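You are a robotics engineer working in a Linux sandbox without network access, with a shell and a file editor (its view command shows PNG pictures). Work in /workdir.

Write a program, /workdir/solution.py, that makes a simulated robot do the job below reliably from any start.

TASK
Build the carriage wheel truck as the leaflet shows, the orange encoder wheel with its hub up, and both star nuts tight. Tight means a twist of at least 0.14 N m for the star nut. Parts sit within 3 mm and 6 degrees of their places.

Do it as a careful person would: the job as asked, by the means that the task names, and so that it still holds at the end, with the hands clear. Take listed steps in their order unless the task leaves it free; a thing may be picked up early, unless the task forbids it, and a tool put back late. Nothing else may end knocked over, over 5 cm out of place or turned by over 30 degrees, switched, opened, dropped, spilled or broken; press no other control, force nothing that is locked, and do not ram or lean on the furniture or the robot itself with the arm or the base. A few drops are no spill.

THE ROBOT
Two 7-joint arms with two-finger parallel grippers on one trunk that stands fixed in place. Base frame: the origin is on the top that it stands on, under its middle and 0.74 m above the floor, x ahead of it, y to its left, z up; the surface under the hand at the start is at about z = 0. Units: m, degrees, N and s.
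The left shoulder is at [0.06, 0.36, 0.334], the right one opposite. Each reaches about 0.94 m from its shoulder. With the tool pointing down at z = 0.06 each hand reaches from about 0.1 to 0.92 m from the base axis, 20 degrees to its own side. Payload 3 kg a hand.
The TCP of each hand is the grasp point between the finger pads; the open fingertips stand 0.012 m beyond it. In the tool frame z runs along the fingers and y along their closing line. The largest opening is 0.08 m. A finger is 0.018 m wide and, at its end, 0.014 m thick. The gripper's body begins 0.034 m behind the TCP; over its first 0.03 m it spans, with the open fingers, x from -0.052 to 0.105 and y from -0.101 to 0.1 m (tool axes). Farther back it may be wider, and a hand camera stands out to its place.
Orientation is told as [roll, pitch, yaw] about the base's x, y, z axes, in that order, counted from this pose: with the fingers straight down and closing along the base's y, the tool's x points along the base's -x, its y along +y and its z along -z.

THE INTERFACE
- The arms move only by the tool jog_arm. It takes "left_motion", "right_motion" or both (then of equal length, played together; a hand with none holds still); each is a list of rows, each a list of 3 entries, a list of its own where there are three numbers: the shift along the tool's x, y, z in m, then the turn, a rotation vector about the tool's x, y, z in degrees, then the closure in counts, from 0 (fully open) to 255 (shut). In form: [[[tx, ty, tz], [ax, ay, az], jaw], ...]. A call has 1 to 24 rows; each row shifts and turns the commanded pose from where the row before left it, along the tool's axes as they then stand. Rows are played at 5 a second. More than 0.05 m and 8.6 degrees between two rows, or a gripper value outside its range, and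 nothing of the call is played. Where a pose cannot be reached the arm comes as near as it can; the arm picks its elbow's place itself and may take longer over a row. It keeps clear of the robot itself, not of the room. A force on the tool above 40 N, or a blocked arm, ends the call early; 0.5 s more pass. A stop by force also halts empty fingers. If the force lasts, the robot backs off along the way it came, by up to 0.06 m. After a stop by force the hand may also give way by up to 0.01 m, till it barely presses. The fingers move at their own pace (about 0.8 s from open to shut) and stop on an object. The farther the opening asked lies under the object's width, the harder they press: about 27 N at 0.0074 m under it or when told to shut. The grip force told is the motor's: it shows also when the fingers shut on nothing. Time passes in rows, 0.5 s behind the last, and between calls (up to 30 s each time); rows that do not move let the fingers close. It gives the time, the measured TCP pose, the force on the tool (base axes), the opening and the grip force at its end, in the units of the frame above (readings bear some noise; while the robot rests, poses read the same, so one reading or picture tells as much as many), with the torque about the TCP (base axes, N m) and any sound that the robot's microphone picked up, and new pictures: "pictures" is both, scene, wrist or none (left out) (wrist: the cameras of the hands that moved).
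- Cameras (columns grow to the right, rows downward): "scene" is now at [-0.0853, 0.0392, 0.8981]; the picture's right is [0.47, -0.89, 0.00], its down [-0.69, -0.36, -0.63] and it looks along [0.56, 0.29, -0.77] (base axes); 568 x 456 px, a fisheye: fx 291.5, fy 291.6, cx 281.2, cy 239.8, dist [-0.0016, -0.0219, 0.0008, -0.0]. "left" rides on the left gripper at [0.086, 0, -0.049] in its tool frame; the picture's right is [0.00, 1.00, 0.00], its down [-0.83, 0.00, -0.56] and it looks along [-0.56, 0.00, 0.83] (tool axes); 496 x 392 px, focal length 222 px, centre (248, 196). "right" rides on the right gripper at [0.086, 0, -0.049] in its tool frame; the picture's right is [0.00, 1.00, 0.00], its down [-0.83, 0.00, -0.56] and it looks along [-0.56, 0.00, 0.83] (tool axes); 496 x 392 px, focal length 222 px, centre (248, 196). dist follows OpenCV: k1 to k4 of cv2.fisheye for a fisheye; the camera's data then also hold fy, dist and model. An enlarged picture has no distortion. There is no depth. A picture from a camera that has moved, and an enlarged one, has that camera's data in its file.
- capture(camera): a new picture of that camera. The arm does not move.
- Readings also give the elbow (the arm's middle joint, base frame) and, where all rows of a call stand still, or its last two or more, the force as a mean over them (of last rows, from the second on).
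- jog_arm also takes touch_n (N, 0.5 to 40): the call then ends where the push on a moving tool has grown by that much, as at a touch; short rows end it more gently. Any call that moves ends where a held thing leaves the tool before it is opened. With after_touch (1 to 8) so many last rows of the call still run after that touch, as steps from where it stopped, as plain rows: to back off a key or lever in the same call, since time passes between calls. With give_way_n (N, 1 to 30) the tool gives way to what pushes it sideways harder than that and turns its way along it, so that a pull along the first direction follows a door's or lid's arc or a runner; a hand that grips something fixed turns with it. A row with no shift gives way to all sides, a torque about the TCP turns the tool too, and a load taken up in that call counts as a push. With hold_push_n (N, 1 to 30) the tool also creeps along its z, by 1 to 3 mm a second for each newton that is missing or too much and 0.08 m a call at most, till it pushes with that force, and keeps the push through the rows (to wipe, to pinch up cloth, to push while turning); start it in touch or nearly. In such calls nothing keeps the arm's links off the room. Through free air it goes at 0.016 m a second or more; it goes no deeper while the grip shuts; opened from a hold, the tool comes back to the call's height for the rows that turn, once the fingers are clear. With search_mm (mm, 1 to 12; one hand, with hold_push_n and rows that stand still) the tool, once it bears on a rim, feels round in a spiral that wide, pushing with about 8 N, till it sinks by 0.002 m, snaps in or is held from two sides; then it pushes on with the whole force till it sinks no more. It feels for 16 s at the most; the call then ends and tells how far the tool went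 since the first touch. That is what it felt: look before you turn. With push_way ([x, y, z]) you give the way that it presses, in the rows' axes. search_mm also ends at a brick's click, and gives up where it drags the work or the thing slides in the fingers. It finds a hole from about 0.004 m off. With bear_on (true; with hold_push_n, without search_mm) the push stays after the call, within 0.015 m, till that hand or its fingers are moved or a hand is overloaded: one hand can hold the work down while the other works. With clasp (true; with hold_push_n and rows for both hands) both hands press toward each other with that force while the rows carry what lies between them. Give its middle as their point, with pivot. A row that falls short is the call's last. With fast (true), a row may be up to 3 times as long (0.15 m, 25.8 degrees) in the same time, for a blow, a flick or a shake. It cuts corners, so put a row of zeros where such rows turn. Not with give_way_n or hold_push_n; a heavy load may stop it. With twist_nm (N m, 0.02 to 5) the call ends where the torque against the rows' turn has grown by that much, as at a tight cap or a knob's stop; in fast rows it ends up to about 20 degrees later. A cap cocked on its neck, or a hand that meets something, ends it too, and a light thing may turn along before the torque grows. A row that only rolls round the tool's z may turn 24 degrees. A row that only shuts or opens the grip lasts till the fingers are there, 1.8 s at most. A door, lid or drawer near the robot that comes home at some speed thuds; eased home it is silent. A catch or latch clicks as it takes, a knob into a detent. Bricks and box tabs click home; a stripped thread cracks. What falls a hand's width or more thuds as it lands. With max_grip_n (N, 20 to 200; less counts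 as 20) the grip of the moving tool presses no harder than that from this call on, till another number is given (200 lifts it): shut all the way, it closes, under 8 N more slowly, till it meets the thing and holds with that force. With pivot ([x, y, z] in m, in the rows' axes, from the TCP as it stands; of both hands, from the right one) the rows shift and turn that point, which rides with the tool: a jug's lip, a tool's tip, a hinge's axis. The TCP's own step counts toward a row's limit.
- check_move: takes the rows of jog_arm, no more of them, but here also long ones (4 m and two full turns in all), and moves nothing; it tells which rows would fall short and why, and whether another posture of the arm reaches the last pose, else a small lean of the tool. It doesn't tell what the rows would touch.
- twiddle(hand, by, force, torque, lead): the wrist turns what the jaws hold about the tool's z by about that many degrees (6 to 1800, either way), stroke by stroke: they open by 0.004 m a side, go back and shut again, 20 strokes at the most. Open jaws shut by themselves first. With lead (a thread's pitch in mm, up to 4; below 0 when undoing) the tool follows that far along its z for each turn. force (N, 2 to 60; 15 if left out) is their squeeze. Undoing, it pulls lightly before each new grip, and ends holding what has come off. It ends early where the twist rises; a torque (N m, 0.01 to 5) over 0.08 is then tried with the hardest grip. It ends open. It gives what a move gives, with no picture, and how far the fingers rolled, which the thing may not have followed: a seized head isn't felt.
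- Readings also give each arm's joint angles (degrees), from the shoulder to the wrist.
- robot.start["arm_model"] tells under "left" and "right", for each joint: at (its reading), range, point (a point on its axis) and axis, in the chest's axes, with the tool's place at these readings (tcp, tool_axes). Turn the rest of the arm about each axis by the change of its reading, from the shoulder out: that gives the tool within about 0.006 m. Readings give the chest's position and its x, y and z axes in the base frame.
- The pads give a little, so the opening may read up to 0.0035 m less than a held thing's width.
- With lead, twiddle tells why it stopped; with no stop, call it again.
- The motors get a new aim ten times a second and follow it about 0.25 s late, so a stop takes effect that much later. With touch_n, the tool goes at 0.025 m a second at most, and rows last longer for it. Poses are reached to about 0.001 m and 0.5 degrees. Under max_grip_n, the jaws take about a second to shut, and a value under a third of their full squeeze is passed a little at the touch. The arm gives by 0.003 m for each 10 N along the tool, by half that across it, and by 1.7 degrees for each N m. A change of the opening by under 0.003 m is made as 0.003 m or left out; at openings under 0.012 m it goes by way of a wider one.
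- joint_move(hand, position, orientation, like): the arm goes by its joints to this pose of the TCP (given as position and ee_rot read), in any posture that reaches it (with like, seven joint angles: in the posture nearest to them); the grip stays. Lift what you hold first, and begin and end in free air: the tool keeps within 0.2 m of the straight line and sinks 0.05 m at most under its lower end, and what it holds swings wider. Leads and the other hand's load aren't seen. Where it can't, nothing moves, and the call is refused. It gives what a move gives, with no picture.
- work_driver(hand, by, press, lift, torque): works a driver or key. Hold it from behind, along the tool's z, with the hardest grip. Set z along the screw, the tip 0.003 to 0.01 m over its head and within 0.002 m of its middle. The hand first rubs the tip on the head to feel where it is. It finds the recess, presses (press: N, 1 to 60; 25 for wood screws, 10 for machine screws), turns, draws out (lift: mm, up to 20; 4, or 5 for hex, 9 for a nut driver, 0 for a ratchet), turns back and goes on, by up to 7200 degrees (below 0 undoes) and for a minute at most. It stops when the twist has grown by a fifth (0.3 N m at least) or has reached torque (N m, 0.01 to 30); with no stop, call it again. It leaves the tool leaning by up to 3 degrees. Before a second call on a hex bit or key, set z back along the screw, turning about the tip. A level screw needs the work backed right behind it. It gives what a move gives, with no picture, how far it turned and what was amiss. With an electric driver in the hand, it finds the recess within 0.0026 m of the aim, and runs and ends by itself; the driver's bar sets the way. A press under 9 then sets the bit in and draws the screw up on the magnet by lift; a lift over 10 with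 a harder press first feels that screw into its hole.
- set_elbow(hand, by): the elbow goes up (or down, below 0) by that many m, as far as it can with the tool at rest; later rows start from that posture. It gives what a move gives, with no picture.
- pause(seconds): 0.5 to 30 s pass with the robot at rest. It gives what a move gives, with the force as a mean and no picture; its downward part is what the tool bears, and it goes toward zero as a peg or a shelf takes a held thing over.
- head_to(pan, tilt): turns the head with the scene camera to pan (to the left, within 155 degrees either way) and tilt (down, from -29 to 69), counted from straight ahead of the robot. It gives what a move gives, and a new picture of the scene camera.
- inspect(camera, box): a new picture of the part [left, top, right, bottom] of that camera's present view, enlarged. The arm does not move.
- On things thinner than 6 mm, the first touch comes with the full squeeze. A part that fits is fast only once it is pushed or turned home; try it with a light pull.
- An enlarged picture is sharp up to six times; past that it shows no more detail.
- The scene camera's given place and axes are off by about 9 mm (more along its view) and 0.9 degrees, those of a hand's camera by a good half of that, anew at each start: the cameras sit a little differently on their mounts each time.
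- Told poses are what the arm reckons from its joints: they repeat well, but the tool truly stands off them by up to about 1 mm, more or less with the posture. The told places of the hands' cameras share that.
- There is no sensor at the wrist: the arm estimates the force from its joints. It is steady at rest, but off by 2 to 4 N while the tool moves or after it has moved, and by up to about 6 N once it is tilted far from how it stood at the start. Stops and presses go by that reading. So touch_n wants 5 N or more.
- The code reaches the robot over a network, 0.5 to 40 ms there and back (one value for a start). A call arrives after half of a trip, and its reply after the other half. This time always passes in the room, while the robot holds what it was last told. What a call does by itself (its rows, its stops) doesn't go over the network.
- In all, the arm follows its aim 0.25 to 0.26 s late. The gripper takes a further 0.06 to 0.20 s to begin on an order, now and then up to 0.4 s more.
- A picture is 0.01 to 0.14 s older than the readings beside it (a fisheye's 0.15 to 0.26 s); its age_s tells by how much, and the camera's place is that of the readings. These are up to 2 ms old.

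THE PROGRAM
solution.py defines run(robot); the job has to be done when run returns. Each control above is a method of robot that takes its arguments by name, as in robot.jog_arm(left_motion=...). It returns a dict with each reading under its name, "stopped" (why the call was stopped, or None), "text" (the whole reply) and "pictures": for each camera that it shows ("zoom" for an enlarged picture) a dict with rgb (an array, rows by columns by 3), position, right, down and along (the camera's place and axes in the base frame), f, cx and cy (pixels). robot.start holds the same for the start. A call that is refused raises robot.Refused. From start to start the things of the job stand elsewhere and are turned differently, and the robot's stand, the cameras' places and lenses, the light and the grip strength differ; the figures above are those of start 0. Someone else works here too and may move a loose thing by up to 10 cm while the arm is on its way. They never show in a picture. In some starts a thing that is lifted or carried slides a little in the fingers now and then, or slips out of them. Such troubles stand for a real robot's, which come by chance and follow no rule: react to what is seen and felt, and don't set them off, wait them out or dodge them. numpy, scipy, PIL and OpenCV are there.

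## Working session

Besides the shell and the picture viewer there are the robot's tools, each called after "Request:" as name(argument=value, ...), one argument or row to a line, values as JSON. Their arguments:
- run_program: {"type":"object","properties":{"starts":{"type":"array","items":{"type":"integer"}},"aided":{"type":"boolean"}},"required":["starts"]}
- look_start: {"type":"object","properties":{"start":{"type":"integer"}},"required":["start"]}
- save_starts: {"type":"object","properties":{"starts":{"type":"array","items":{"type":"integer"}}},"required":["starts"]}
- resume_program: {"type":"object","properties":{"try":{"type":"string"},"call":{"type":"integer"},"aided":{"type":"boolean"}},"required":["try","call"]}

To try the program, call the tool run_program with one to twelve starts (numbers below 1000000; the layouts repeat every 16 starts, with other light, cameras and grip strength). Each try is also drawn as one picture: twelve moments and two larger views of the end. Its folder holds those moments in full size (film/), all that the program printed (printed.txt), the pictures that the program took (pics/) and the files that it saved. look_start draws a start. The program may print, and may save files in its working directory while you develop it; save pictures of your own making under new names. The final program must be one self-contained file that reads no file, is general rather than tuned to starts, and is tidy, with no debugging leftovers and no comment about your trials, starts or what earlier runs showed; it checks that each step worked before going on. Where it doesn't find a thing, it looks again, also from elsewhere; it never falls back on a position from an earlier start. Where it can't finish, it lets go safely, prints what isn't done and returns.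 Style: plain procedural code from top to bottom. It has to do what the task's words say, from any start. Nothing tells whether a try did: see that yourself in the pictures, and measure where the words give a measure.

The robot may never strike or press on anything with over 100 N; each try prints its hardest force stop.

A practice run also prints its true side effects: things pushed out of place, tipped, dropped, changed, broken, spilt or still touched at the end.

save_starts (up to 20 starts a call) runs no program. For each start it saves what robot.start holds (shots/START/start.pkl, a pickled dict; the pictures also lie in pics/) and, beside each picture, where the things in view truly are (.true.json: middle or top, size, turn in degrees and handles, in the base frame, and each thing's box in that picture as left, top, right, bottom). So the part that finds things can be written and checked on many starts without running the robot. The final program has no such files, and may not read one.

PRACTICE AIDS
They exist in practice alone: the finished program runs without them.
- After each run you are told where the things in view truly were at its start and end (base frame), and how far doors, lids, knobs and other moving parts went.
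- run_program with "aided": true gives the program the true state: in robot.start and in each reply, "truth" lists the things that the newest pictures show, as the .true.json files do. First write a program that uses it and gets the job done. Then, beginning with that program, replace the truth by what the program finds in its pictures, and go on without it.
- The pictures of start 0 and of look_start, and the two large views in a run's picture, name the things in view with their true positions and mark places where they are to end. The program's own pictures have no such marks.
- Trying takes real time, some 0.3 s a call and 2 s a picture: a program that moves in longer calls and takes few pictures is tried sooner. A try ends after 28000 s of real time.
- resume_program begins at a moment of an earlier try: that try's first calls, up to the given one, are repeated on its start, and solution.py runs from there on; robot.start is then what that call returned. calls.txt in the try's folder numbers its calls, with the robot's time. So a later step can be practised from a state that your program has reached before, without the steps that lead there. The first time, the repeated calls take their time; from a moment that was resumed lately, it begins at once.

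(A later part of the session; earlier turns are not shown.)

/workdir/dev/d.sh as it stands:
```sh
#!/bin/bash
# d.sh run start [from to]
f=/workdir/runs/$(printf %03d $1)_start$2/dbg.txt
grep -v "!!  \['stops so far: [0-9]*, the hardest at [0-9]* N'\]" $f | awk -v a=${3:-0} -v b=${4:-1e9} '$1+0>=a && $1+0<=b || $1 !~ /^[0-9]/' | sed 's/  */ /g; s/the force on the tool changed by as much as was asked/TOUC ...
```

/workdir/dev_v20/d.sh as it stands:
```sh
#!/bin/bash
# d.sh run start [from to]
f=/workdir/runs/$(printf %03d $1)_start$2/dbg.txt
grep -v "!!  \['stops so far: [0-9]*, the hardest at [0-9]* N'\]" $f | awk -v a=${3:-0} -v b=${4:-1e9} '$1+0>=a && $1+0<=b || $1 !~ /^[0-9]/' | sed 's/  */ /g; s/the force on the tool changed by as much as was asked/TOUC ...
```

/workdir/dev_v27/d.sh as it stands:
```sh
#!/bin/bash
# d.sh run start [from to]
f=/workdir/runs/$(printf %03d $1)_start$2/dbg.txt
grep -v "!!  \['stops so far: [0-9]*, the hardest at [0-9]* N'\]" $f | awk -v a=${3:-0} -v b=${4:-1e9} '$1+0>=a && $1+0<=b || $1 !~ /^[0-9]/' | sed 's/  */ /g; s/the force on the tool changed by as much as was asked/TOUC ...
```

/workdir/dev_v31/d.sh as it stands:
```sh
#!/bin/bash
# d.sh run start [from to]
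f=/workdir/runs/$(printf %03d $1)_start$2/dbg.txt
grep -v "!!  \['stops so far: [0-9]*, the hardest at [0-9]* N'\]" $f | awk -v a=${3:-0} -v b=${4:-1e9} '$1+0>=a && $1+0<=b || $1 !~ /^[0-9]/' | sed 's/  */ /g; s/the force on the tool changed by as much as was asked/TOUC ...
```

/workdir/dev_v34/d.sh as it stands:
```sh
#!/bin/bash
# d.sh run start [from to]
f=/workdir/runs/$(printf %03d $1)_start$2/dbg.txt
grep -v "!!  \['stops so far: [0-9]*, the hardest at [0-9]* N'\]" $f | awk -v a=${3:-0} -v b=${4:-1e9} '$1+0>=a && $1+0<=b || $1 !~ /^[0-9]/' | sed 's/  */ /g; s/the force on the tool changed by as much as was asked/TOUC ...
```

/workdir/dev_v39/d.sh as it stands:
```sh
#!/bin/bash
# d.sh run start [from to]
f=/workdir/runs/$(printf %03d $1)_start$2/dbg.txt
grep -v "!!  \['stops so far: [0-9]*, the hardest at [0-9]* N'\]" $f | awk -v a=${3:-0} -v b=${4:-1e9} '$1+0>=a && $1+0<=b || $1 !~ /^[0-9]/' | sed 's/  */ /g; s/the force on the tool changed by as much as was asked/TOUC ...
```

Request:
run_program(
  starts=[165,166,168,170,172,173,174,175,183,188,199,185],
)

```text
start 165: the program ran to its end; ended at 1247 s after 1078 calls; force stops 0; side effects: none; picture: runs/057_start165/film.png
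truly, at the start (base frame, m): truck plate middle [0.239, -0.049, 0.038], turned 91.0 degrees; brass spacer middle [0.315, -0.141, 0.005], turned 28.0 degrees; grooved wheel middle [0.497, 0.137, 0.009], turned -36.0 degrees; brass spacer middle [0.381, -0.211, 0.005], turned 86.0 degrees; brass spacer middle [0.348, -0.082, 0.005], turned -162.0 degrees; grooved wheel middle [0.281, -0.25, 0.009], turned 2.0 degrees; encoder wheel middle [0.409, -0.309, 0.013], turned -125.0 degrees; keeper bar middle [0.404, -0.019, 0.005], turned -89.0 degrees; star nut middle [0.3, 0.252, 0.008], turned -88.0 degrees; star nut middle [0.44, -0.191, 0.008], turned -120.0 degrees; leaflet middle [0.615, -0.153, 0.133], turned -79.0 degrees
truly, at the end (base frame, m): truck plate middle [0.239, -0.049, 0.038], turned 91.0 degrees; brass spacer middle [0.238, 0.031, 0.047], turned 110.0 degrees; grooved wheel middle [0.24, -0.129, 0.033], turned -59.0 degrees; brass spacer middle [0.241, -0.129, 0.047], turned -64.0 degrees; grooved wheel middle [0.238, 0.031, 0.033], turned 26.0 degrees; encoder wheel middle [0.239, -0.048, 0.039], turned -73.0 degrees; keeper bar middle [0.238, -0.049, 0.057], turned -89.0 degrees; star nut middle [0.238, 0.031, 0.071], turned -92.0 degrees; star nut middle [0.24, -0.129, 0.071], turned -60.0 degrees; eyelet bar middle [0.42, 0.85, 0.014], turned -96.0 degrees
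1247 The truck is built and both star nuts are tight.
real 1212 cpu 52 pics 193 checks 73 calls 1078 elbow 0.43

start 166: the program ran to its end; ended at 1048 s after 860 calls; force stops 0; side effects: none; picture: runs/057_start166/film.png
truly, at the start (base frame, m): truck plate middle [0.3, -0.072, 0.038], turned -90.0 degrees; brass spacer middle [0.449, -0.157, 0.005], turned -98.0 degrees; grooved wheel middle [0.288, 0.133, 0.009], turned -64.0 degrees; brass spacer middle [0.491, -0.171, 0.005], turned -114.0 degrees; grooved wheel middle [0.188, -0.126, 0.009], turned -113.0 degrees; encoder wheel middle [0.29, -0.32, 0.013], turned -85.0 degrees; keeper bar middle [0.463, 0.165, 0.005], turned 101.0 degrees; star nut middle [0.204, 0.198, 0.008], turned 128.0 degrees; star nut middle [0.324, -0.399, 0.008], turned 58.0 degrees; leaflet middle [0.649, -0.022, 0.133], turned -85.0 degrees
truly, at the end (base frame, m): truck plate middle [0.298, -0.073, 0.038], turned -91.0 degrees; brass spacer middle [0.299, 0.007, 0.047], turned -115.0 degrees; grooved wheel middle [0.297, -0.153, 0.033], turned -44.0 degrees; grooved wheel middle [0.299, 0.007, 0.033], turned -169.0 degrees; keeper bar middle [0.297, -0.073, 0.057], turned 89.0 degrees; star nut middle [0.296, -0.153, 0.071], turned 107.0 degrees; star nut middle [0.299, 0.007, 0.071], turned 125.0 degrees; eyelet bar middle [0.42, 0.85, 0.014], turned -96.0 degrees
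1048 The truck is built and both star nuts are tight.
real 1041 cpu 54 pics 157 checks 72 calls 860 elbow 0.42

start 168: the program ran to its end; ended at 1078 s after 910 calls; force stops 0; side effects: none; picture: runs/057_start168/film.png
truly, at the start (base frame, m): truck plate middle [0.3, 0.101, 0.038], turned -90.0 degrees; brass spacer middle [0.332, 0.319, 0.005], turned -84.0 degrees; grooved wheel middle [0.412, 0.187, 0.009], turned 69.0 degrees; grooved wheel middle [0.352, -0.199, 0.009], turned 165.0 degrees; encoder wheel middle [0.424, -0.01, 0.013], turned 16.0 degrees; keeper bar middle [0.088, 0.129, 0.005], turned -95.0 degrees; star nut middle [0.191, 0.119, 0.008], turned 143.0 degrees; star nut middle [0.229, -0.074, 0.008], turned -64.0 degrees; leaflet middle [0.624, 0.08, 0.133], turned -84.0 degrees
truly, at the end (base frame, m): truck plate middle [0.3, 0.101, 0.038], turned -90.0 degrees; brass spacer middle [0.3, 0.18, 0.047], turned 84.0 degrees; grooved wheel middle [0.3, 0.181, 0.033], turned 29.0 degrees; grooved wheel middle [0.3, 0.02, 0.033], turned -165.0 degrees; keeper bar middle [0.3, 0.1, 0.057], turned -90.0 degrees; star nut middle [0.3, 0.021, 0.071], turned -144.0 degrees; star nut middle [0.3, 0.181, 0.071], turned -58.0 degrees
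40 Trouble: the spacer is no longer there.
769 Trouble: no nut was found in reach.
1078 The truck is built and both star nuts are tight.
real 1086 cpu 57 pics 164 checks 100 calls 910 elbow 0.37

start 170: the program ran to its end; ended at 1102 s after 917 calls; force stops 0; side effects: none; picture: runs/057_start170/film.png
truly, at the start (base frame, m): truck plate middle [0.341, 0.097, 0.038], turned -7.0 degrees; grooved wheel middle [0.416, 0.275, 0.009], turned -35.0 degrees; grooved wheel middle [0.224, -0.278, 0.009], turned -158.0 degrees; encoder wheel middle [0.106, 0.077, 0.013], turned -75.0 degrees; keeper bar middle [0.423, -0.078, 0.005], turned 75.0 degrees; star nut middle [0.346, 0.347, 0.008], turned -166.0 degrees; star nut middle [0.532, -0.122, 0.008], turned -126.0 degrees; leaflet middle [0.66, 0.209, 0.133], turned -92.0 degrees
truly, at the end (base frame, m): truck plate middle [0.341, 0.097, 0.038], turned -8.0 degrees; grooved wheel middle [0.421, 0.087, 0.033], turned -89.0 degrees; grooved wheel middle [0.262, 0.107, 0.033], turned -134.0 degrees; encoder wheel middle [0.341, 0.096, 0.039], turned -163.0 degrees; keeper bar middle [0.341, 0.097, 0.057], turned -8.0 degrees; star nut middle [0.262, 0.107, 0.071], turned -140.0 degrees; star nut middle [0.42, 0.086, 0.071], turned 166.0 degrees
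49 Trouble: the spacer has slipped out of the fingers.
267 Trouble: the spacer is no longer there.
1102 The truck is built and both star nuts are tight.
real 1113 cpu 59 pics 171 checks 85 calls 917 elbow 0.38

start 172: the program ran to its end; ended at 981 s after 838 calls; force stops 0; side effects: none; picture: runs/057_start172/film.png
truly, at the start (base frame, m): truck plate middle [0.339, 0.179, 0.038], turned -90.0 degrees; grooved wheel middle [0.321, -0.02, 0.009], turned -20.0 degrees; grooved wheel middle [0.373, -0.174, 0.009], turned 130.0 degrees; encoder wheel middle [0.265, -0.296, 0.013], turned 74.0 degrees; keeper bar middle [0.464, 0.173, 0.005], turned -94.0 degrees; star nut middle [0.382, 0.38, 0.008], turned -13.0 degrees; star nut middle [0.194, -0.137, 0.008], turned 176.0 degrees; leaflet middle [0.645, 0.145, 0.133], turned -92.0 degrees
truly, at the end (base frame, m): truck plate middle [0.338, 0.178, 0.038], turned -90.0 degrees; grooved wheel middle [0.338, 0.099, 0.033], turned -25.0 degrees; grooved wheel middle [0.338, 0.258, 0.033], turned 166.0 degrees; keeper bar middle [0.338, 0.178, 0.057], turned -90.0 degrees; star nut middle [0.338, 0.098, 0.071], turned -45.0 degrees; star nut middle [0.338, 0.258, 0.071], turned -172.0 degrees
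981 The truck is built and both star nuts are tight.
real 1019 cpu 51 pics 154 checks 91 calls 838 elbow 0.40

start 173: the program ran to its end; ended at 1045 s after 876 calls; force stops 0; side effects: none; picture: runs/057_start173/film.png
truly, at the start (base frame, m): truck plate middle [0.27, -0.023, 0.038], turned -88.0 degrees; brass spacer middle [0.441, 0.19, 0.005], turned -42.0 degrees; grooved wheel middle [0.387, 0.122, 0.009], turned -180.0 degrees; brass spacer middle [0.428, -0.195, 0.005], turned -180.0 degrees; brass spacer middle [0.335, -0.259, 0.005], turned 73.0 degrees; grooved wheel middle [0.154, 0.019, 0.009], turned -131.0 degrees; encoder wheel middle [0.398, -0.259, 0.013], turned -172.0 degrees; keeper bar middle [0.412, -0.064, 0.005], turned -77.0 degrees; star nut middle [0.307, 0.352, 0.008], turned 7.0 degrees; star nut middle [0.357, -0.42, 0.008], turned 146.0 degrees; leaflet middle [0.64, -0.038, 0.133], turned -90.0 degrees
truly, at the end (base frame, m): truck plate middle [0.268, -0.024, 0.038], turned -89.0 degrees; grooved wheel middle [0.269, -0.104, 0.033], turned 175.0 degrees; brass spacer middle [0.269, -0.105, 0.047], turned 117.0 degrees; grooved wheel middle [0.266, 0.056, 0.033], turned 170.0 degrees; encoder wheel middle [0.268, -0.024, 0.039], turned -131.0 degrees; keeper bar middle [0.268, -0.024, 0.057], turned -89.0 degrees; star nut middle [0.269, -0.104, 0.071], turned -14.0 degrees; star nut middle [0.267, 0.056, 0.071], turned -133.0 degrees
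1045 The truck is built and both star nuts are tight.
real 1063 cpu 53 pics 150 checks 74 calls 876 elbow 0.38

start 174: the program ran to its end; ended at 1048 s after 894 calls; force stops 0; side effects: none; picture: runs/057_start174/film.png
truly, at the start (base frame, m): truck plate middle [0.201, 0.013, 0.038], turned 18.0 degrees; grooved wheel middle [0.362, 0.205, 0.009], turned -164.0 degrees; brass spacer middle [0.408, 0.065, 0.005], turned 58.0 degrees; brass spacer middle [0.438, 0.007, 0.005], turned -97.0 degrees; grooved wheel middle [0.124, -0.146, 0.009], turned 127.0 degrees; encoder wheel middle [0.22, -0.125, 0.013], turned 105.0 degrees; keeper bar middle [0.315, -0.219, 0.005], turned -114.0 degrees; star nut middle [0.3, 0.382, 0.008], turned 114.0 degrees; star nut middle [0.462, -0.194, 0.008], turned 175.0 degrees; leaflet middle [0.639, 0.105, 0.133], turned -96.0 degrees
truly, at the end (base frame, m): truck plate middle [0.201, 0.014, 0.038], turned 18.0 degrees; grooved wheel middle [0.125, -0.01, 0.033], turned 70.0 degrees; grooved wheel middle [0.277, 0.04, 0.033], turned 168.0 degrees; encoder wheel middle [0.201, 0.015, 0.039], turned 122.0 degrees; keeper bar middle [0.2, 0.014, 0.057], turned -162.0 degrees; star nut middle [0.277, 0.04, 0.071], turned -47.0 degrees; star nut middle [0.125, -0.011, 0.071], turned 103.0 degrees
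665 Trouble: a move was stopped.
1048 The truck is built and both star nuts are tight.
real 1081 cpu 51 pics 152 checks 67 calls 894 elbow 0.45

start 175: the program ran to its end; ended at 1110 s after 927 calls; force stops 0; side effects: none; picture: runs/057_start175/film.png
truly, at the start (base frame, m): truck plate middle [0.295, 0.163, 0.038], turned -86.0 degrees; brass spacer middle [0.389, 0.278, 0.005], turned 10.0 degrees; grooved wheel middle [0.128, 0.076, 0.009], turned 109.0 degrees; grooved wheel middle [0.421, -0.241, 0.009], turned -76.0 degrees; encoder wheel middle [0.283, -0.084, 0.013], turned 116.0 degrees; keeper bar middle [0.403, 0.089, 0.005], turned -104.0 degrees; star nut middle [0.395, 0.345, 0.008], turned -48.0 degrees; star nut middle [0.124, -0.094, 0.008], turned 54.0 degrees; leaflet middle [0.609, 0.081, 0.133], turned -94.0 degrees
truly, at the end (base frame, m): truck plate middle [0.295, 0.163, 0.038], turned -87.0 degrees; grooved wheel middle [0.29, 0.243, 0.033], turned 124.0 degrees; grooved wheel middle [0.299, 0.083, 0.033], turned -33.0 degrees; encoder wheel middle [0.295, 0.163, 0.039], turned 119.0 degrees; keeper bar middle [0.295, 0.164, 0.057], turned -87.0 degrees; star nut middle [0.299, 0.083, 0.071], turned -124.0 degrees; star nut middle [0.29, 0.243, 0.071], turned 12.0 degrees
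443 Trouble: the bar has slipped out of the fingers.
1110 The truck is built and both star nuts are tight.
real 1118 cpu 67 pics 167 checks 78 calls 927 elbow 0.44

start 183: the program ran to its end; ended at 1091 s after 890 calls; force stops 0; side effects: none; picture: runs/057_start183/film.png
truly, at the start (base frame, m): truck plate middle [0.267, 0.057, 0.038], turned -88.0 degrees; grooved wheel middle [0.405, 0.44, 0.009], turned 46.0 degrees; grooved wheel middle [0.169, -0.041, 0.009], turned -80.0 degrees; encoder wheel middle [0.305, -0.339, 0.013], turned 39.0 degrees; keeper bar middle [0.374, 0.037, 0.005], turned 73.0 degrees; star nut middle [0.406, 0.19, 0.008], turned -80.0 degrees; star nut middle [0.445, -0.21, 0.008], turned 177.0 degrees; leaflet middle [0.568, 0.163, 0.133], turned -95.0 degrees
truly, at the end (base frame, m): truck plate middle [0.266, 0.056, 0.038], turned -88.0 degrees; grooved wheel middle [0.264, 0.136, 0.033], turned -12.0 degrees; grooved wheel middle [0.268, -0.024, 0.033], turned -141.0 degrees; keeper bar middle [0.266, 0.057, 0.057], turned 92.0 degrees; star nut middle [0.264, 0.136, 0.071], turned 20.0 degrees; star nut middle [0.269, -0.024, 0.071], turned -168.0 degrees
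424 Trouble: no bar was found in reach.
1091 The truck is built and both star nuts are tight.
real 1106 cpu 72 pics 163 checks 79 calls 890 elbow 0.38

start 188: the program ran to its end; ended at 1082 s after 913 calls; force stops 0; side effects: none; picture: runs/057_start188/film.png
truly, at the start (base frame, m): truck plate middle [0.339, 0.179, 0.038], turned -90.0 degrees; grooved wheel middle [0.321, -0.02, 0.009], turned -20.0 degrees; grooved wheel middle [0.373, -0.174, 0.009], turned 130.0 degrees; encoder wheel middle [0.265, -0.296, 0.013], turned 74.0 degrees; keeper bar middle [0.464, 0.173, 0.005], turned -94.0 degrees; star nut middle [0.382, 0.381, 0.008], turned -13.0 degrees; star nut middle [0.194, -0.137, 0.008], turned 176.0 degrees; leaflet middle [0.645, 0.145, 0.133], turned -92.0 degrees
truly, at the end (base frame, m): truck plate middle [0.338, 0.179, 0.038], turned -90.0 degrees; grooved wheel middle [0.337, 0.099, 0.033], turned -11.0 degrees; grooved wheel middle [0.338, 0.258, 0.033], turned 166.0 degrees; keeper bar middle [0.337, 0.178, 0.057], turned -90.0 degrees; star nut middle [0.337, 0.099, 0.071], turned -46.0 degrees; star nut middle [0.338, 0.259, 0.071], turned -172.0 degrees
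215 Trouble: the spacer is no longer there.
430 Trouble: the bar has slipped out of the fingers.
1082 The truck is built and both star nuts are tight.
real 1074 cpu 57 pics 168 checks 83 calls 913 elbow 0.38

start 199: the program ran to its end; ended at 1083 s after 907 calls; force stops 0; side effects: none; picture: runs/057_start199/film.png
truly, at the start (base frame, m): truck plate middle [0.267, 0.057, 0.038], turned -88.0 degrees; grooved wheel middle [0.405, 0.44, 0.009], turned 46.0 degrees; grooved wheel middle [0.169, -0.041, 0.009], turned -80.0 degrees; encoder wheel middle [0.305, -0.339, 0.013], turned 39.0 degrees; keeper bar middle [0.374, 0.037, 0.005], turned 73.0 degrees; star nut middle [0.406, 0.19, 0.008], turned -80.0 degrees; star nut middle [0.445, -0.21, 0.008], turned 177.0 degrees; leaflet middle [0.568, 0.163, 0.133], turned -95.0 degrees
truly, at the end (base frame, m): truck plate middle [0.266, 0.057, 0.038], turned -88.0 degrees; grooved wheel middle [0.264, 0.136, 0.033], turned -11.0 degrees; grooved wheel middle [0.269, -0.024, 0.033], turned -140.0 degrees; encoder wheel middle [0.265, 0.057, 0.039], turned 55.0 degrees; keeper bar middle [0.265, 0.056, 0.057], turned 92.0 degrees; star nut middle [0.269, -0.023, 0.071], turned 139.0 degrees; star nut middle [0.263, 0.136, 0.071], turned -138.0 degrees
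1082 The truck is built and both star nuts are tight.
real 1105 cpu 57 pics 163 checks 74 calls 907 elbow 0.38

start 185: the program ran to its end; ended at 1257 s after 1022 calls; force stops 0; side effects: none; picture: runs/057_start185/film.png
truly, at the start (base frame, m): truck plate middle [0.293, -0.056, 0.038], turned -87.0 degrees; grooved wheel middle [0.4, -0.189, 0.009], turned 63.0 degrees; brass spacer middle [0.358, -0.303, 0.005], turned -142.0 degrees; grooved wheel middle [0.279, -0.496, 0.009], turned 156.0 degrees; encoder wheel middle [0.322, -0.231, 0.013], turned -11.0 degrees; keeper bar middle [0.423, -0.035, 0.005], turned -81.0 degrees; star nut middle [0.331, 0.298, 0.008], turned 11.0 degrees; star nut middle [0.298, -0.325, 0.008], turned 99.0 degrees; leaflet middle [0.614, -0.065, 0.133], turned -75.0 degrees
truly, at the end (base frame, m): truck plate middle [0.291, -0.057, 0.038], turned -89.0 degrees; grooved wheel middle [0.292, -0.137, 0.033], turned 108.0 degrees; grooved wheel middle [0.289, 0.022, 0.033], turned -150.0 degrees; keeper bar middle [0.291, -0.058, 0.057], turned -89.0 degrees; star nut middle [0.292, -0.137, 0.071], turned 0.0 degrees; star nut middle [0.289, 0.023, 0.071], turned 111.0 degrees; eyelet bar middle [0.42, 0.85, 0.014], turned -96.0 degrees
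211 Trouble: the wheel has slipped out of the fingers.
248 Trouble: the wheel has slipped out of the fingers.
1256 The truck is built and both star nuts are tight.
real 1289 cpu 68 pics 176 checks 90 calls 1022 elbow 0.41
```

```bash
cd /workdir/dev; W=260 ./d.sh 57 183 375 470; echo; W=300 ./d.sh 57 174 645 680; echo;  W=260 ./d.sh 57 168 745 790; for s in 183 199 172 188; do W=200 ./d.sh 57 $s | grep -A8 slide_bar | grep -E "!!|slid to|part " | head -8; done
```

```text
 382.4 #386 goto left [350.1 -99.2 23.9 y-1.0 l15.0] of 62 checks 49 elbows [[25, 36, 60], [1, -34, 66]]
 383.4 #388 stock 85 nut(405,186)2.6 bar(373,36)3.3
 383.4 #389 part True bar [374.13 36.98 0.06] 73.4 v86 sh 1.00
 393.0 #396 slid to [374.13 36.98 0.06] 73.35101793792836
 393.0 #396 look_about
 393.0 #396 slide_bar ('bar', '') ('bar', 0)
 400.4 #399 goto left [328.3 -116.3 23.9 y-16.6 l15.0] of 59 checks 51 elbows [[25, 36, 60], [1, -34, 66]]
 401.4 #401 stock 87 nut(405,186)2.6 bar(389,-50)3.6
 401.4 #402 part False bar [374.13 36.98 0.06] 73.4 v88 sh 0.18
 401.4 #402 slid to [374.13 36.98 0.06] 73.35101793792836
 401.4 #402 look_about
 401.4 #402 slide_bar ('bar', '') ('bar', 0)
 408.2 #405 goto left [367.1 -126.9 22.0 y-16.0 l0.0] of 54 checks 52 elbows [[25, 30, 59], [1, -34, 66]]
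 409.3 #407 stock 89 nut(437,-197)2.6 nut(439,-221)1.3 bar(390,-50)3.4
 409.3 #408 part True bar [390.87 -48.58 0.14] 73.8 v90 sh 1.00
 416.1 #412 !! ['row 15 (left hand): TOUCH'] [('[389.7 -49.0 22.5 y-16.1 l0.4]', 0.0796, [-2.2, 1.4, 1.7])]
 424.5 #417 slid to [ 369. -125.4 0. ] 73.80000000000001
 424.5 #417 >>> Trouble: no bar was found in reach.
 424.5 #417 recover
 425.5 #419 fill ('bar', 0)
 425.5 #419 pick ('bar', 0)
 425.5 #419 survey
 432.6 #429 stock 90 nut(439,-200)2.9 nut(396,187)2.9 bar(368,-119)2.1
 432.6 #429 look_about
 444.4 #433 goto right [318.0 54.5 135.0 y2.2 l0.0] of 60 checks 56 elbows [[-11, 58, 50], [19, -28, 62]]
 445.4 #435 plate right [266.31 57.07 0.29] 92.07 v91 sh 0.72 0.72
 448.3 #437 goto right [368.0 -119.0 14.0 y74.0 l0.0] of 1 checks 57 elbows [[-11, 58, 50], [12, -31, 65]]
 449.3 #439 stock 92 nut(442,-211)2.4 bar(368,-126)4.9
 449.3 #440 part True bar [ 369.52 -125.49 0.06] 73.6 v93 sh 1.00
 452.9 #444 part True bar [ 369.58 -125.5 0.36] 73.6 v94 sh 0.97
 452.9 #444 aim [-0.48 0.3 0.34]
 457.3 #448 held True [ 0.21 -0.02 13.96] lean 0.3 skew -0.20 w 0.0257 v95 sh 0.96
 459.4 #451 put_on right ('bar', 0)
 459.4 #451 thread_on right ('bar', 0)
 461.2 #453 goto right [266.3 57.3 69.2 y92.3 l0.3] of 1 checks 59 elbows [[-11, 58, 50], [20, -29, 62]]
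 462.2 #455 held True [ 0.19 -0.05 13.96] lean 0.3 skew -0.24 w 0.0257 v96 sh 0.93
 464.0 #458 held True [ 0.2 -0.03 13.91] lean 0.2 skew -0.19 w 0.0257 v97 sh 0.85
 464.0 #459 stays True [ 0. -0.27 -0.16] v98 sh 0.43

 656.0 #618 aim [ 0.02 -0.14 0.31]
 656.0 #619 star 8.0 [-0.45 1.36 0.02] v112 sh 0.93
 665.0 #624 !! ["row 3 (left hand): the arm was blocked (arm near the robot's body); the commanded pose is now the measured one"] [('[125.0 -12.7 81.9 y-153.5 l-0.6]', 0.0441, [1.6, -0.7, 0.0])]
 665.0 #624 >>> Trouble: a move was stopped.
 665.0 #624 recover
 666.9 #628 fill ('nut', -1)
 666.9 #628 tighten ('nut', -1)
 671.7 #631 goto left [219.1 -34.3 135.0 y-71.5 l0.0] of 44 checks 54 elbows [[8, 27, 65], [-2, -37, 65]]
 672.7 #633 plate left [200.9 13.65 -0.03] 18.12 v113 sh 0.49 0.49
 672.7 #634 seat nut 1.32 v114 sh 0.69
 676.2 #636 goto left [124.9 -11.2 79.0 y-178.7 l0.0] of 105 checks 55 elbows [[9, 29, 65], [-2, -37, 65]]

 752.0 #687 aim [-0.14 0.47 0.45]
 752.0 #688 star 48.4 [ 0.19 0.04 -0.1 ] v129 sh 0.89
 765.2 #694 aim [0.06 0.37 0.8 ]
 765.2 #695 star 48.5 [-0.06 -0.01 0.04] v130 sh 0.87
 767.7 #699 goto right [240.7 98.9 135.0 y179.9 l0.0] of 60 checks 87 elbows [[5, 31, 66], [33, -33, 52]]
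 768.7 #701 plate right [300.48 100.41 0.11] 89.94 v131 sh 0.42 0.42
 768.7 #702 seat nut -0.10 v132 sh 0.81
 768.7 #702 fill ('nut', 1)
 768.7 #702 pick ('nut', 1)
 768.7 #702 look_about
 768.7 #702 >>> Trouble: no nut was found in reach.
 768.7 #702 recover
 771.5 #704 fill ('nut', 1)
 771.5 #704 pick ('nut', 1)
 771.5 #704 survey
 780.6 #714 stock 132 nut(227,-74)2.5
 780.6 #714 look_about
 383.4 #389 part True bar [374.13 36.98 0.06] 73.4 v86 sh 1.00
 393.0 #396 slid to [374.13 36.98 0.06] 73.35101793792836
 401.4 #402 part False bar [374.13 36.98 0.06] 73.4 v88 sh 0.18
 401.4 #402 slid to [374.13 36.98 0.06] 73.35101793792836
 409.3 #408 part True bar [390.87 -48.58 0.14] 73.8 v90 sh 1.00
 416.1 #412 !! ['row 15 (left hand): TOUCH'] [('[389.7 -49.0 22.5 y-16.1 l0.4]', 0.0796, [-2.2, 1.4, 1.7])]
 424.5 #417 slid to [ 369. -125.4 0. ] 73.80000000000001
 404.6 #419 part True bar [373.99 36.41 0.47] 73.2 v89 sh 1.00
 411.0 #423 !! ['row 13 (left hand): TOUCH'] [('[374.5 37.2 25.0 y-17.0 l15.4]', 0.0799, [1.0, -1.7, 2.3])]
 421.0 #428 slid to [ 372.7 -106.8 0. ] 88.30000000000001
 346.2 #393 part True bar [463.62 173.25 0.22] 86.3 v80 sh 1.00
 353.1 #397 !! ['row 14 (left hand): TOUCH'] [('[464.0 172.3 22.7 y-3.5 l0.2]', 0.0796, [1.0, 1.0, 1.1])]
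 366.2 #402 slid to [469.8 394.1 0. ] 100.9
 388.1 #413 part True bar [463.34 173.34 0.17] 86.1 v87 sh 1.00
 395.0 #417 !! ['row 16 (left hand): TOUCH'] [('[463.7 173.8 22.3 y-4.0 l-0.1]', 0.0799, [-1.1, 1.3, 9.2])]
 409.0 #422 slid to [488.4 413.3 0. ] 101.00000000000003
 446.8 #464 part True bar [444.27 344.72 -0. ] 96.6 v96 sh 1.00
 461.3 #472 slid to [431.39 443.12 0. ] 96.57411807096992
```

```bash
cd /workdir/dev; mkdir -p ../dev_v44; cp p*.py ../dev_v44/
```

```text
(no output)
```

Request:
run_program(
  starts=[177,178,179,180,181,182,184,186,187,189,191,192],
)

```text
start 177: the program ran to its end; ended at 1124 s after 948 calls; force stops 0; side effects: none; picture: runs/058_start177/film.png
truly, at the start (base frame, m): truck plate middle [0.259, -0.104, 0.038], turned 47.0 degrees; brass spacer middle [0.405, -0.156, 0.005], turned -43.0 degrees; grooved wheel middle [0.168, 0.067, 0.009], turned -2.0 degrees; brass spacer middle [0.456, -0.137, 0.005], turned 37.0 degrees; brass spacer middle [0.415, -0.23, 0.005], turned 14.0 degrees; grooved wheel middle [0.352, -0.293, 0.009], turned 151.0 degrees; encoder wheel middle [0.301, -0.412, 0.013], turned -66.0 degrees; keeper bar middle [0.441, 0.01, 0.005], turned -101.0 degrees; star nut middle [0.352, 0.18, 0.008], turned 168.0 degrees; star nut middle [0.25, -0.334, 0.008], turned -177.0 degrees; leaflet middle [0.647, -0.066, 0.133], turned -89.0 degrees
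truly, at the end (base frame, m): truck plate middle [0.259, -0.103, 0.038], turned 48.0 degrees; grooved wheel middle [0.205, -0.162, 0.033], turned -7.0 degrees; grooved wheel middle [0.313, -0.043, 0.033], turned 160.0 degrees; keeper bar middle [0.259, -0.103, 0.057], turned -132.0 degrees; star nut middle [0.205, -0.162, 0.071], turned 95.0 degrees; star nut middle [0.313, -0.044, 0.071], turned -175.0 degrees; eyelet bar middle [0.42, 0.85, 0.014], turned -96.0 degrees
314 Trouble: the spacer is no longer there.
325 Trouble: the arm fell short.
1124 The truck is built and both star nuts are tight.
real 1121 cpu 49 pics 162 checks 85 calls 948 elbow 0.43

start 178: the program ran to its end; ended at 1032 s after 886 calls; force stops 0; side effects: none; picture: runs/058_start178/film.png
truly, at the start (base frame, m): truck plate middle [0.281, 0.006, 0.038], turned -91.0 degrees; grooved wheel middle [0.188, 0.142, 0.009], turned 169.0 degrees; grooved wheel middle [0.115, 0.038, 0.009], turned 149.0 degrees; encoder wheel middle [0.491, -0.345, 0.013], turned -157.0 degrees; keeper bar middle [0.373, -0.078, 0.005], turned 97.0 degrees; star nut middle [0.148, 0.209, 0.008], turned -163.0 degrees; star nut middle [0.264, -0.334, 0.008], turned -170.0 degrees; leaflet middle [0.626, 0.059, 0.133], turned -87.0 degrees
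truly, at the end (base frame, m): truck plate middle [0.281, 0.005, 0.038], turned -91.0 degrees; grooved wheel middle [0.279, -0.075, 0.033], turned 129.0 degrees; grooved wheel middle [0.283, 0.085, 0.033], turned -171.0 degrees; keeper bar middle [0.281, 0.005, 0.057], turned 89.0 degrees; star nut middle [0.279, -0.075, 0.071], turned 167.0 degrees; star nut middle [0.283, 0.085, 0.071], turned -74.0 degrees
1032 The truck is built and both star nuts are tight.
real 1140 cpu 48 pics 154 checks 90 calls 886 elbow 0.35

start 179: the program ran to its end; ended at 1176 s after 1029 calls; force stops 0; side effects: none; picture: runs/058_start179/film.png
truly, at the start (base frame, m): truck plate middle [0.175, 0.137, 0.038], turned -50.0 degrees; brass spacer middle [0.433, 0.075, 0.005], turned -69.0 degrees; grooved wheel middle [0.464, 0.422, 0.009], turned -115.0 degrees; brass spacer middle [0.423, 0.006, 0.005], turned -118.0 degrees; brass spacer middle [0.499, -0.016, 0.005], turned -173.0 degrees; grooved wheel middle [0.369, -0.142, 0.009], turned 156.0 degrees; encoder wheel middle [0.147, -0.185, 0.013], turned -91.0 degrees; keeper bar middle [0.438, 0.257, 0.005], turned -69.0 degrees; star nut middle [0.328, 0.126, 0.008], turned -162.0 degrees; star nut middle [0.23, -0.092, 0.008], turned 50.0 degrees; leaflet middle [0.646, 0.099, 0.133], turned -93.0 degrees
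truly, at the end (base frame, m): truck plate middle [0.174, 0.136, 0.038], turned -50.0 degrees; grooved wheel middle [0.123, 0.198, 0.033], turned 124.0 degrees; grooved wheel middle [0.226, 0.075, 0.033], turned -164.0 degrees; encoder wheel middle [0.175, 0.137, 0.039], turned -169.0 degrees; keeper bar middle [0.174, 0.137, 0.057], turned -50.0 degrees; star nut middle [0.123, 0.198, 0.071], turned -177.0 degrees; star nut middle [0.226, 0.075, 0.071], turned 91.0 degrees
110 Trouble: the stud is out of reach with this grip.
1176 The truck is built and both star nuts are tight.
real 1230 cpu 51 pics 173 checks 126 calls 1029 elbow 0.43

start 180: the program ran to its end; ended at 1110 s after 972 calls; force stops 0; side effects: none; picture: runs/058_start180/film.png
truly, at the start (base frame, m): truck plate middle [0.294, 0.107, 0.038], turned -92.0 degrees; grooved wheel middle [0.428, 0.263, 0.009], turned -57.0 degrees; grooved wheel middle [0.233, -0.112, 0.009], turned -14.0 degrees; encoder wheel middle [0.021, -0.228, 0.013], turned -81.0 degrees; keeper bar middle [0.342, -0.217, 0.005], turned -99.0 degrees; star nut middle [0.086, 0.138, 0.008], turned -134.0 degrees; star nut middle [0.139, -0.042, 0.008], turned -69.0 degrees; leaflet middle [0.555, -0.04, 0.133], turned -94.0 degrees
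truly, at the end (base frame, m): truck plate middle [0.295, 0.107, 0.038], turned -92.0 degrees; grooved wheel middle [0.292, 0.027, 0.033], turned -97.0 degrees; brass spacer middle [0.292, 0.027, 0.047], turned 150.0 degrees; grooved wheel middle [0.297, 0.187, 0.033], turned 12.0 degrees; keeper bar middle [0.294, 0.107, 0.057], turned -92.0 degrees; star nut middle [0.297, 0.187, 0.071], turned -146.0 degrees; star nut middle [0.292, 0.027, 0.071], turned -116.0 degrees
378 Trouble: the arm fell short.
534 Trouble: the arm fell short.
1110 The truck is built and both star nuts are tight.
real 1150 cpu 55 pics 158 checks 126 calls 972 elbow 0.46

start 181: the program ran to its end; ended at 1153 s after 958 calls; force stops 0; side effects: none; picture: runs/058_start181/film.png
truly, at the start (base frame, m): truck plate middle [0.239, -0.049, 0.038], turned 91.0 degrees; grooved wheel middle [0.497, 0.137, 0.009], turned -36.0 degrees; brass spacer middle [0.381, -0.211, 0.005], turned 86.0 degrees; grooved wheel middle [0.281, -0.25, 0.009], turned 2.0 degrees; encoder wheel middle [0.409, -0.309, 0.013], turned -125.0 degrees; keeper bar middle [0.404, -0.019, 0.005], turned -89.0 degrees; star nut middle [0.3, 0.252, 0.008], turned -88.0 degrees; star nut middle [0.44, -0.191, 0.008], turned -120.0 degrees; leaflet middle [0.615, -0.153, 0.133], turned -79.0 degrees
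truly, at the end (base frame, m): truck plate middle [0.24, -0.049, 0.038], turned 91.0 degrees; grooved wheel middle [0.242, -0.129, 0.033], turned -63.0 degrees; grooved wheel middle [0.238, 0.031, 0.033], turned 28.0 degrees; encoder wheel middle [0.239, -0.049, 0.039], turned -70.0 degrees; keeper bar middle [0.239, -0.049, 0.057], turned -88.0 degrees; star nut middle [0.238, 0.031, 0.071], turned -91.0 degrees; star nut middle [0.242, -0.129, 0.071], turned 168.0 degrees; eyelet bar middle [0.42, 0.85, 0.014], turned -96.0 degrees
1153 The truck is built and both star nuts are tight.
real 1168 cpu 50 pics 167 checks 73 calls 958 elbow 0.46

start 182: the program ran to its end; ended at 1121 s after 938 calls; force stops 0; side effects: none; picture: runs/058_start182/film.png
truly, at the start (base frame, m): truck plate middle [0.3, -0.072, 0.038], turned -90.0 degrees; brass spacer middle [0.449, -0.157, 0.005], turned -98.0 degrees; grooved wheel middle [0.288, 0.133, 0.009], turned -64.0 degrees; brass spacer middle [0.491, -0.171, 0.005], turned -114.0 degrees; grooved wheel middle [0.188, -0.126, 0.009], turned -113.0 degrees; encoder wheel middle [0.29, -0.32, 0.013], turned -85.0 degrees; keeper bar middle [0.463, 0.165, 0.005], turned 101.0 degrees; star nut middle [0.204, 0.198, 0.008], turned 128.0 degrees; star nut middle [0.324, -0.399, 0.008], turned 58.0 degrees; leaflet middle [0.649, -0.022, 0.133], turned -85.0 degrees
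truly, at the end (base frame, m): truck plate middle [0.298, -0.073, 0.038], turned -92.0 degrees; brass spacer middle [0.301, 0.007, 0.047], turned -118.0 degrees; grooved wheel middle [0.296, -0.153, 0.033], turned -61.0 degrees; grooved wheel middle [0.3, 0.007, 0.033], turned -169.0 degrees; keeper bar middle [0.297, -0.074, 0.057], turned 88.0 degrees; star nut middle [0.296, -0.153, 0.071], turned 88.0 degrees; star nut middle [0.3, 0.007, 0.071], turned 122.0 degrees; eyelet bar middle [0.42, 0.85, 0.014], turned -96.0 degrees
780 Trouble: the nut is not seen in the middle of the fingers.
1121 The truck is built and both star nuts are tight.
real 1180 cpu 50 pics 162 checks 74 calls 938 elbow 0.42

start 184: the program ran to its end; ended at 973 s after 825 calls; force stops 0; side effects: none; picture: runs/058_start184/film.png
truly, at the start (base frame, m): truck plate middle [0.3, 0.101, 0.038], turned -90.0 degrees; grooved wheel middle [0.412, 0.187, 0.009], turned 69.0 degrees; grooved wheel middle [0.352, -0.199, 0.009], turned 165.0 degrees; encoder wheel middle [0.424, -0.01, 0.013], turned 16.0 degrees; keeper bar middle [0.088, 0.129, 0.005], turned -95.0 degrees; star nut middle [0.191, 0.119, 0.008], turned 143.0 degrees; star nut middle [0.229, -0.074, 0.008], turned -64.0 degrees; leaflet middle [0.624, 0.08, 0.133], turned -84.0 degrees
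truly, at the end (base frame, m): truck plate middle [0.3, 0.101, 0.038], turned -90.0 degrees; grooved wheel middle [0.299, 0.021, 0.033], turned 9.0 degrees; grooved wheel middle [0.3, 0.18, 0.033], turned -158.0 degrees; encoder wheel middle [0.3, 0.101, 0.039], turned 68.0 degrees; keeper bar middle [0.299, 0.1, 0.057], turned -90.0 degrees; star nut middle [0.3, 0.181, 0.071], turned -151.0 degrees; star nut middle [0.299, 0.021, 0.071], turned -51.0 degrees
973 The truck is built and both star nuts are tight.
real 1025 cpu 45 pics 150 checks 87 calls 825 elbow 0.37

start 186: the program ran to its end; ended at 1075 s after 918 calls; force stops 0; side effects: none; picture: runs/058_start186/film.png
truly, at the start (base frame, m): truck plate middle [0.341, 0.097, 0.038], turned -7.0 degrees; grooved wheel middle [0.416, 0.275, 0.009], turned -35.0 degrees; grooved wheel middle [0.224, -0.278, 0.009], turned -158.0 degrees; encoder wheel middle [0.106, 0.077, 0.013], turned -75.0 degrees; keeper bar middle [0.423, -0.078, 0.005], turned 75.0 degrees; star nut middle [0.346, 0.347, 0.008], turned -166.0 degrees; star nut middle [0.532, -0.121, 0.008], turned -126.0 degrees; leaflet middle [0.66, 0.209, 0.133], turned -92.0 degrees
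truly, at the end (base frame, m): truck plate middle [0.34, 0.097, 0.038], turned -8.0 degrees; grooved wheel middle [0.42, 0.086, 0.033], turned -11.0 degrees; grooved wheel middle [0.26, 0.109, 0.033], turned 179.0 degrees; encoder wheel middle [0.339, 0.097, 0.039], turned -177.0 degrees; keeper bar middle [0.34, 0.096, 0.057], turned -8.0 degrees; star nut middle [0.26, 0.109, 0.071], turned -140.0 degrees; star nut middle [0.419, 0.086, 0.071], turned 166.0 degrees
124 Trouble: the wheel has slipped out of the fingers.
1075 The truck is built and both star nuts are tight.
real 1133 cpu 56 pics 160 checks 74 calls 918 elbow 0.36

start 187: the program ran to its end; ended at 1061 s after 911 calls; force stops 0; side effects: none; picture: runs/058_start187/film.png
truly, at the start (base frame, m): truck plate middle [0.258, 0.038, 0.038], turned -94.0 degrees; grooved wheel middle [0.113, 0.213, 0.009], turned 134.0 degrees; brass spacer middle [0.493, 0.041, 0.005], turned -111.0 degrees; brass spacer middle [0.553, -0.241, 0.005], turned 118.0 degrees; grooved wheel middle [0.35, -0.243, 0.009], turned 60.0 degrees; encoder wheel middle [0.156, -0.09, 0.013], turned 41.0 degrees; keeper bar middle [0.434, 0.096, 0.005], turned 100.0 degrees; star nut middle [0.211, 0.208, 0.008], turned 91.0 degrees; star nut middle [0.439, -0.055, 0.008], turned 11.0 degrees; leaflet middle [0.648, 0.014, 0.133], turned -94.0 degrees
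truly, at the end (base frame, m): truck plate middle [0.258, 0.038, 0.038], turned -95.0 degrees; grooved wheel middle [0.264, 0.118, 0.033], turned -49.0 degrees; grooved wheel middle [0.252, -0.042, 0.033], turned 96.0 degrees; encoder wheel middle [0.258, 0.038, 0.039], turned 45.0 degrees; keeper bar middle [0.258, 0.038, 0.057], turned 85.0 degrees; star nut middle [0.264, 0.118, 0.071], turned 97.0 degrees; star nut middle [0.252, -0.042, 0.071], turned 8.0 degrees
80 Trouble: the spacer is no longer there.
1061 The truck is built and both star nuts are tight.
real 1120 cpu 49 pics 160 checks 93 calls 911 elbow 0.45

start 189: the program ran to its end; ended at 1056 s after 895 calls; force stops 0; side effects: none; picture: runs/058_start189/film.png
truly, at the start (base frame, m): truck plate middle [0.27, -0.023, 0.038], turned -88.0 degrees; grooved wheel middle [0.387, 0.122, 0.009], turned -180.0 degrees; grooved wheel middle [0.154, 0.019, 0.009], turned -131.0 degrees; encoder wheel middle [0.398, -0.259, 0.013], turned -172.0 degrees; keeper bar middle [0.412, -0.064, 0.005], turned -77.0 degrees; star nut middle [0.307, 0.352, 0.008], turned 7.0 degrees; star nut middle [0.357, -0.42, 0.008], turned 146.0 degrees; leaflet middle [0.64, -0.038, 0.133], turned -90.0 degrees
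truly, at the end (base frame, m): truck plate middle [0.267, -0.025, 0.038], turned -88.0 degrees; grooved wheel middle [0.269, -0.106, 0.033], turned 176.0 degrees; brass spacer middle [0.27, -0.105, 0.047], turned 109.0 degrees; grooved wheel middle [0.264, 0.055, 0.033], turned -83.0 degrees; encoder wheel middle [0.266, -0.025, 0.039], turned -130.0 degrees; keeper bar middle [0.266, -0.025, 0.057], turned -88.0 degrees; star nut middle [0.27, -0.105, 0.071], turned 1.0 degrees; star nut middle [0.264, 0.055, 0.071], turned -139.0 degrees
1056 The truck is built and both star nuts are tight.
real 1142 cpu 44 pics 151 checks 64 calls 895 elbow 0.37

start 191: the program ran to its end; ended at 1208 s after 1008 calls; force stops 0; side effects: none; picture: runs/058_start191/film.png
truly, at the start (base frame, m): truck plate middle [0.295, 0.163, 0.038], turned -86.0 degrees; brass spacer middle [0.389, 0.278, 0.005], turned 10.0 degrees; grooved wheel middle [0.128, 0.076, 0.009], turned 109.0 degrees; brass spacer middle [0.429, -0.048, 0.005], turned -101.0 degrees; grooved wheel middle [0.421, -0.241, 0.009], turned -76.0 degrees; encoder wheel middle [0.283, -0.085, 0.013], turned 116.0 degrees; keeper bar middle [0.403, 0.089, 0.005], turned -104.0 degrees; star nut middle [0.395, 0.344, 0.008], turned -48.0 degrees; star nut middle [0.124, -0.094, 0.008], turned 54.0 degrees; leaflet middle [0.609, 0.081, 0.133], turned -94.0 degrees
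truly, at the end (base frame, m): truck plate middle [0.295, 0.163, 0.038], turned -87.0 degrees; grooved wheel middle [0.29, 0.244, 0.033], turned 127.0 degrees; grooved wheel middle [0.299, 0.083, 0.033], turned -32.0 degrees; encoder wheel middle [0.294, 0.164, 0.039], turned 130.0 degrees; keeper bar middle [0.294, 0.164, 0.057], turned -86.0 degrees; star nut middle [0.3, 0.083, 0.071], turned 179.0 degrees; star nut middle [0.29, 0.243, 0.071], turned 25.0 degrees
46 Trouble: the spacer has slipped out of the fingers.
350 Trouble: the spacer has slipped out of the fingers.
359 Trouble: no spacer was found in reach.
400 Trouble: no spacer was found in reach.
1208 The truck is built and both star nuts are tight.
real 1205 cpu 82 pics 180 checks 100 calls 1008 elbow 0.44

start 192: the program ran to its end; ended at 1076 s after 894 calls; force stops 0; side effects: none; picture: runs/058_start192/film.png
truly, at the start (base frame, m): truck plate middle [0.318, 0.087, 0.038], turned -88.0 degrees; grooved wheel middle [0.435, 0.226, 0.009], turned 141.0 degrees; brass spacer middle [0.501, -0.175, 0.005], turned -76.0 degrees; grooved wheel middle [0.3, -0.136, 0.009], turned -40.0 degrees; encoder wheel middle [0.282, -0.368, 0.013], turned 124.0 degrees; keeper bar middle [0.446, -0.015, 0.005], turned 113.0 degrees; star nut middle [0.193, 0.124, 0.008], turned 74.0 degrees; star nut middle [0.139, 0.008, 0.008], turned -166.0 degrees; leaflet middle [0.619, 0.202, 0.133], turned -89.0 degrees
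truly, at the end (base frame, m): truck plate middle [0.317, 0.087, 0.038], turned -88.0 degrees; grooved wheel middle [0.32, 0.007, 0.033], turned 62.0 degrees; grooved wheel middle [0.315, 0.167, 0.033], turned -49.0 degrees; encoder wheel middle [0.317, 0.087, 0.039], turned 6.0 degrees; keeper bar middle [0.317, 0.088, 0.057], turned 92.0 degrees; star nut middle [0.315, 0.167, 0.071], turned 139.0 degrees; star nut middle [0.32, 0.007, 0.071], turned -113.0 degrees
353 Trouble: the fingers did not get round the encoder.
1076 The truck is built and both star nuts are tight.
real 1093 cpu 48 pics 162 checks 78 calls 894 elbow 0.40
```

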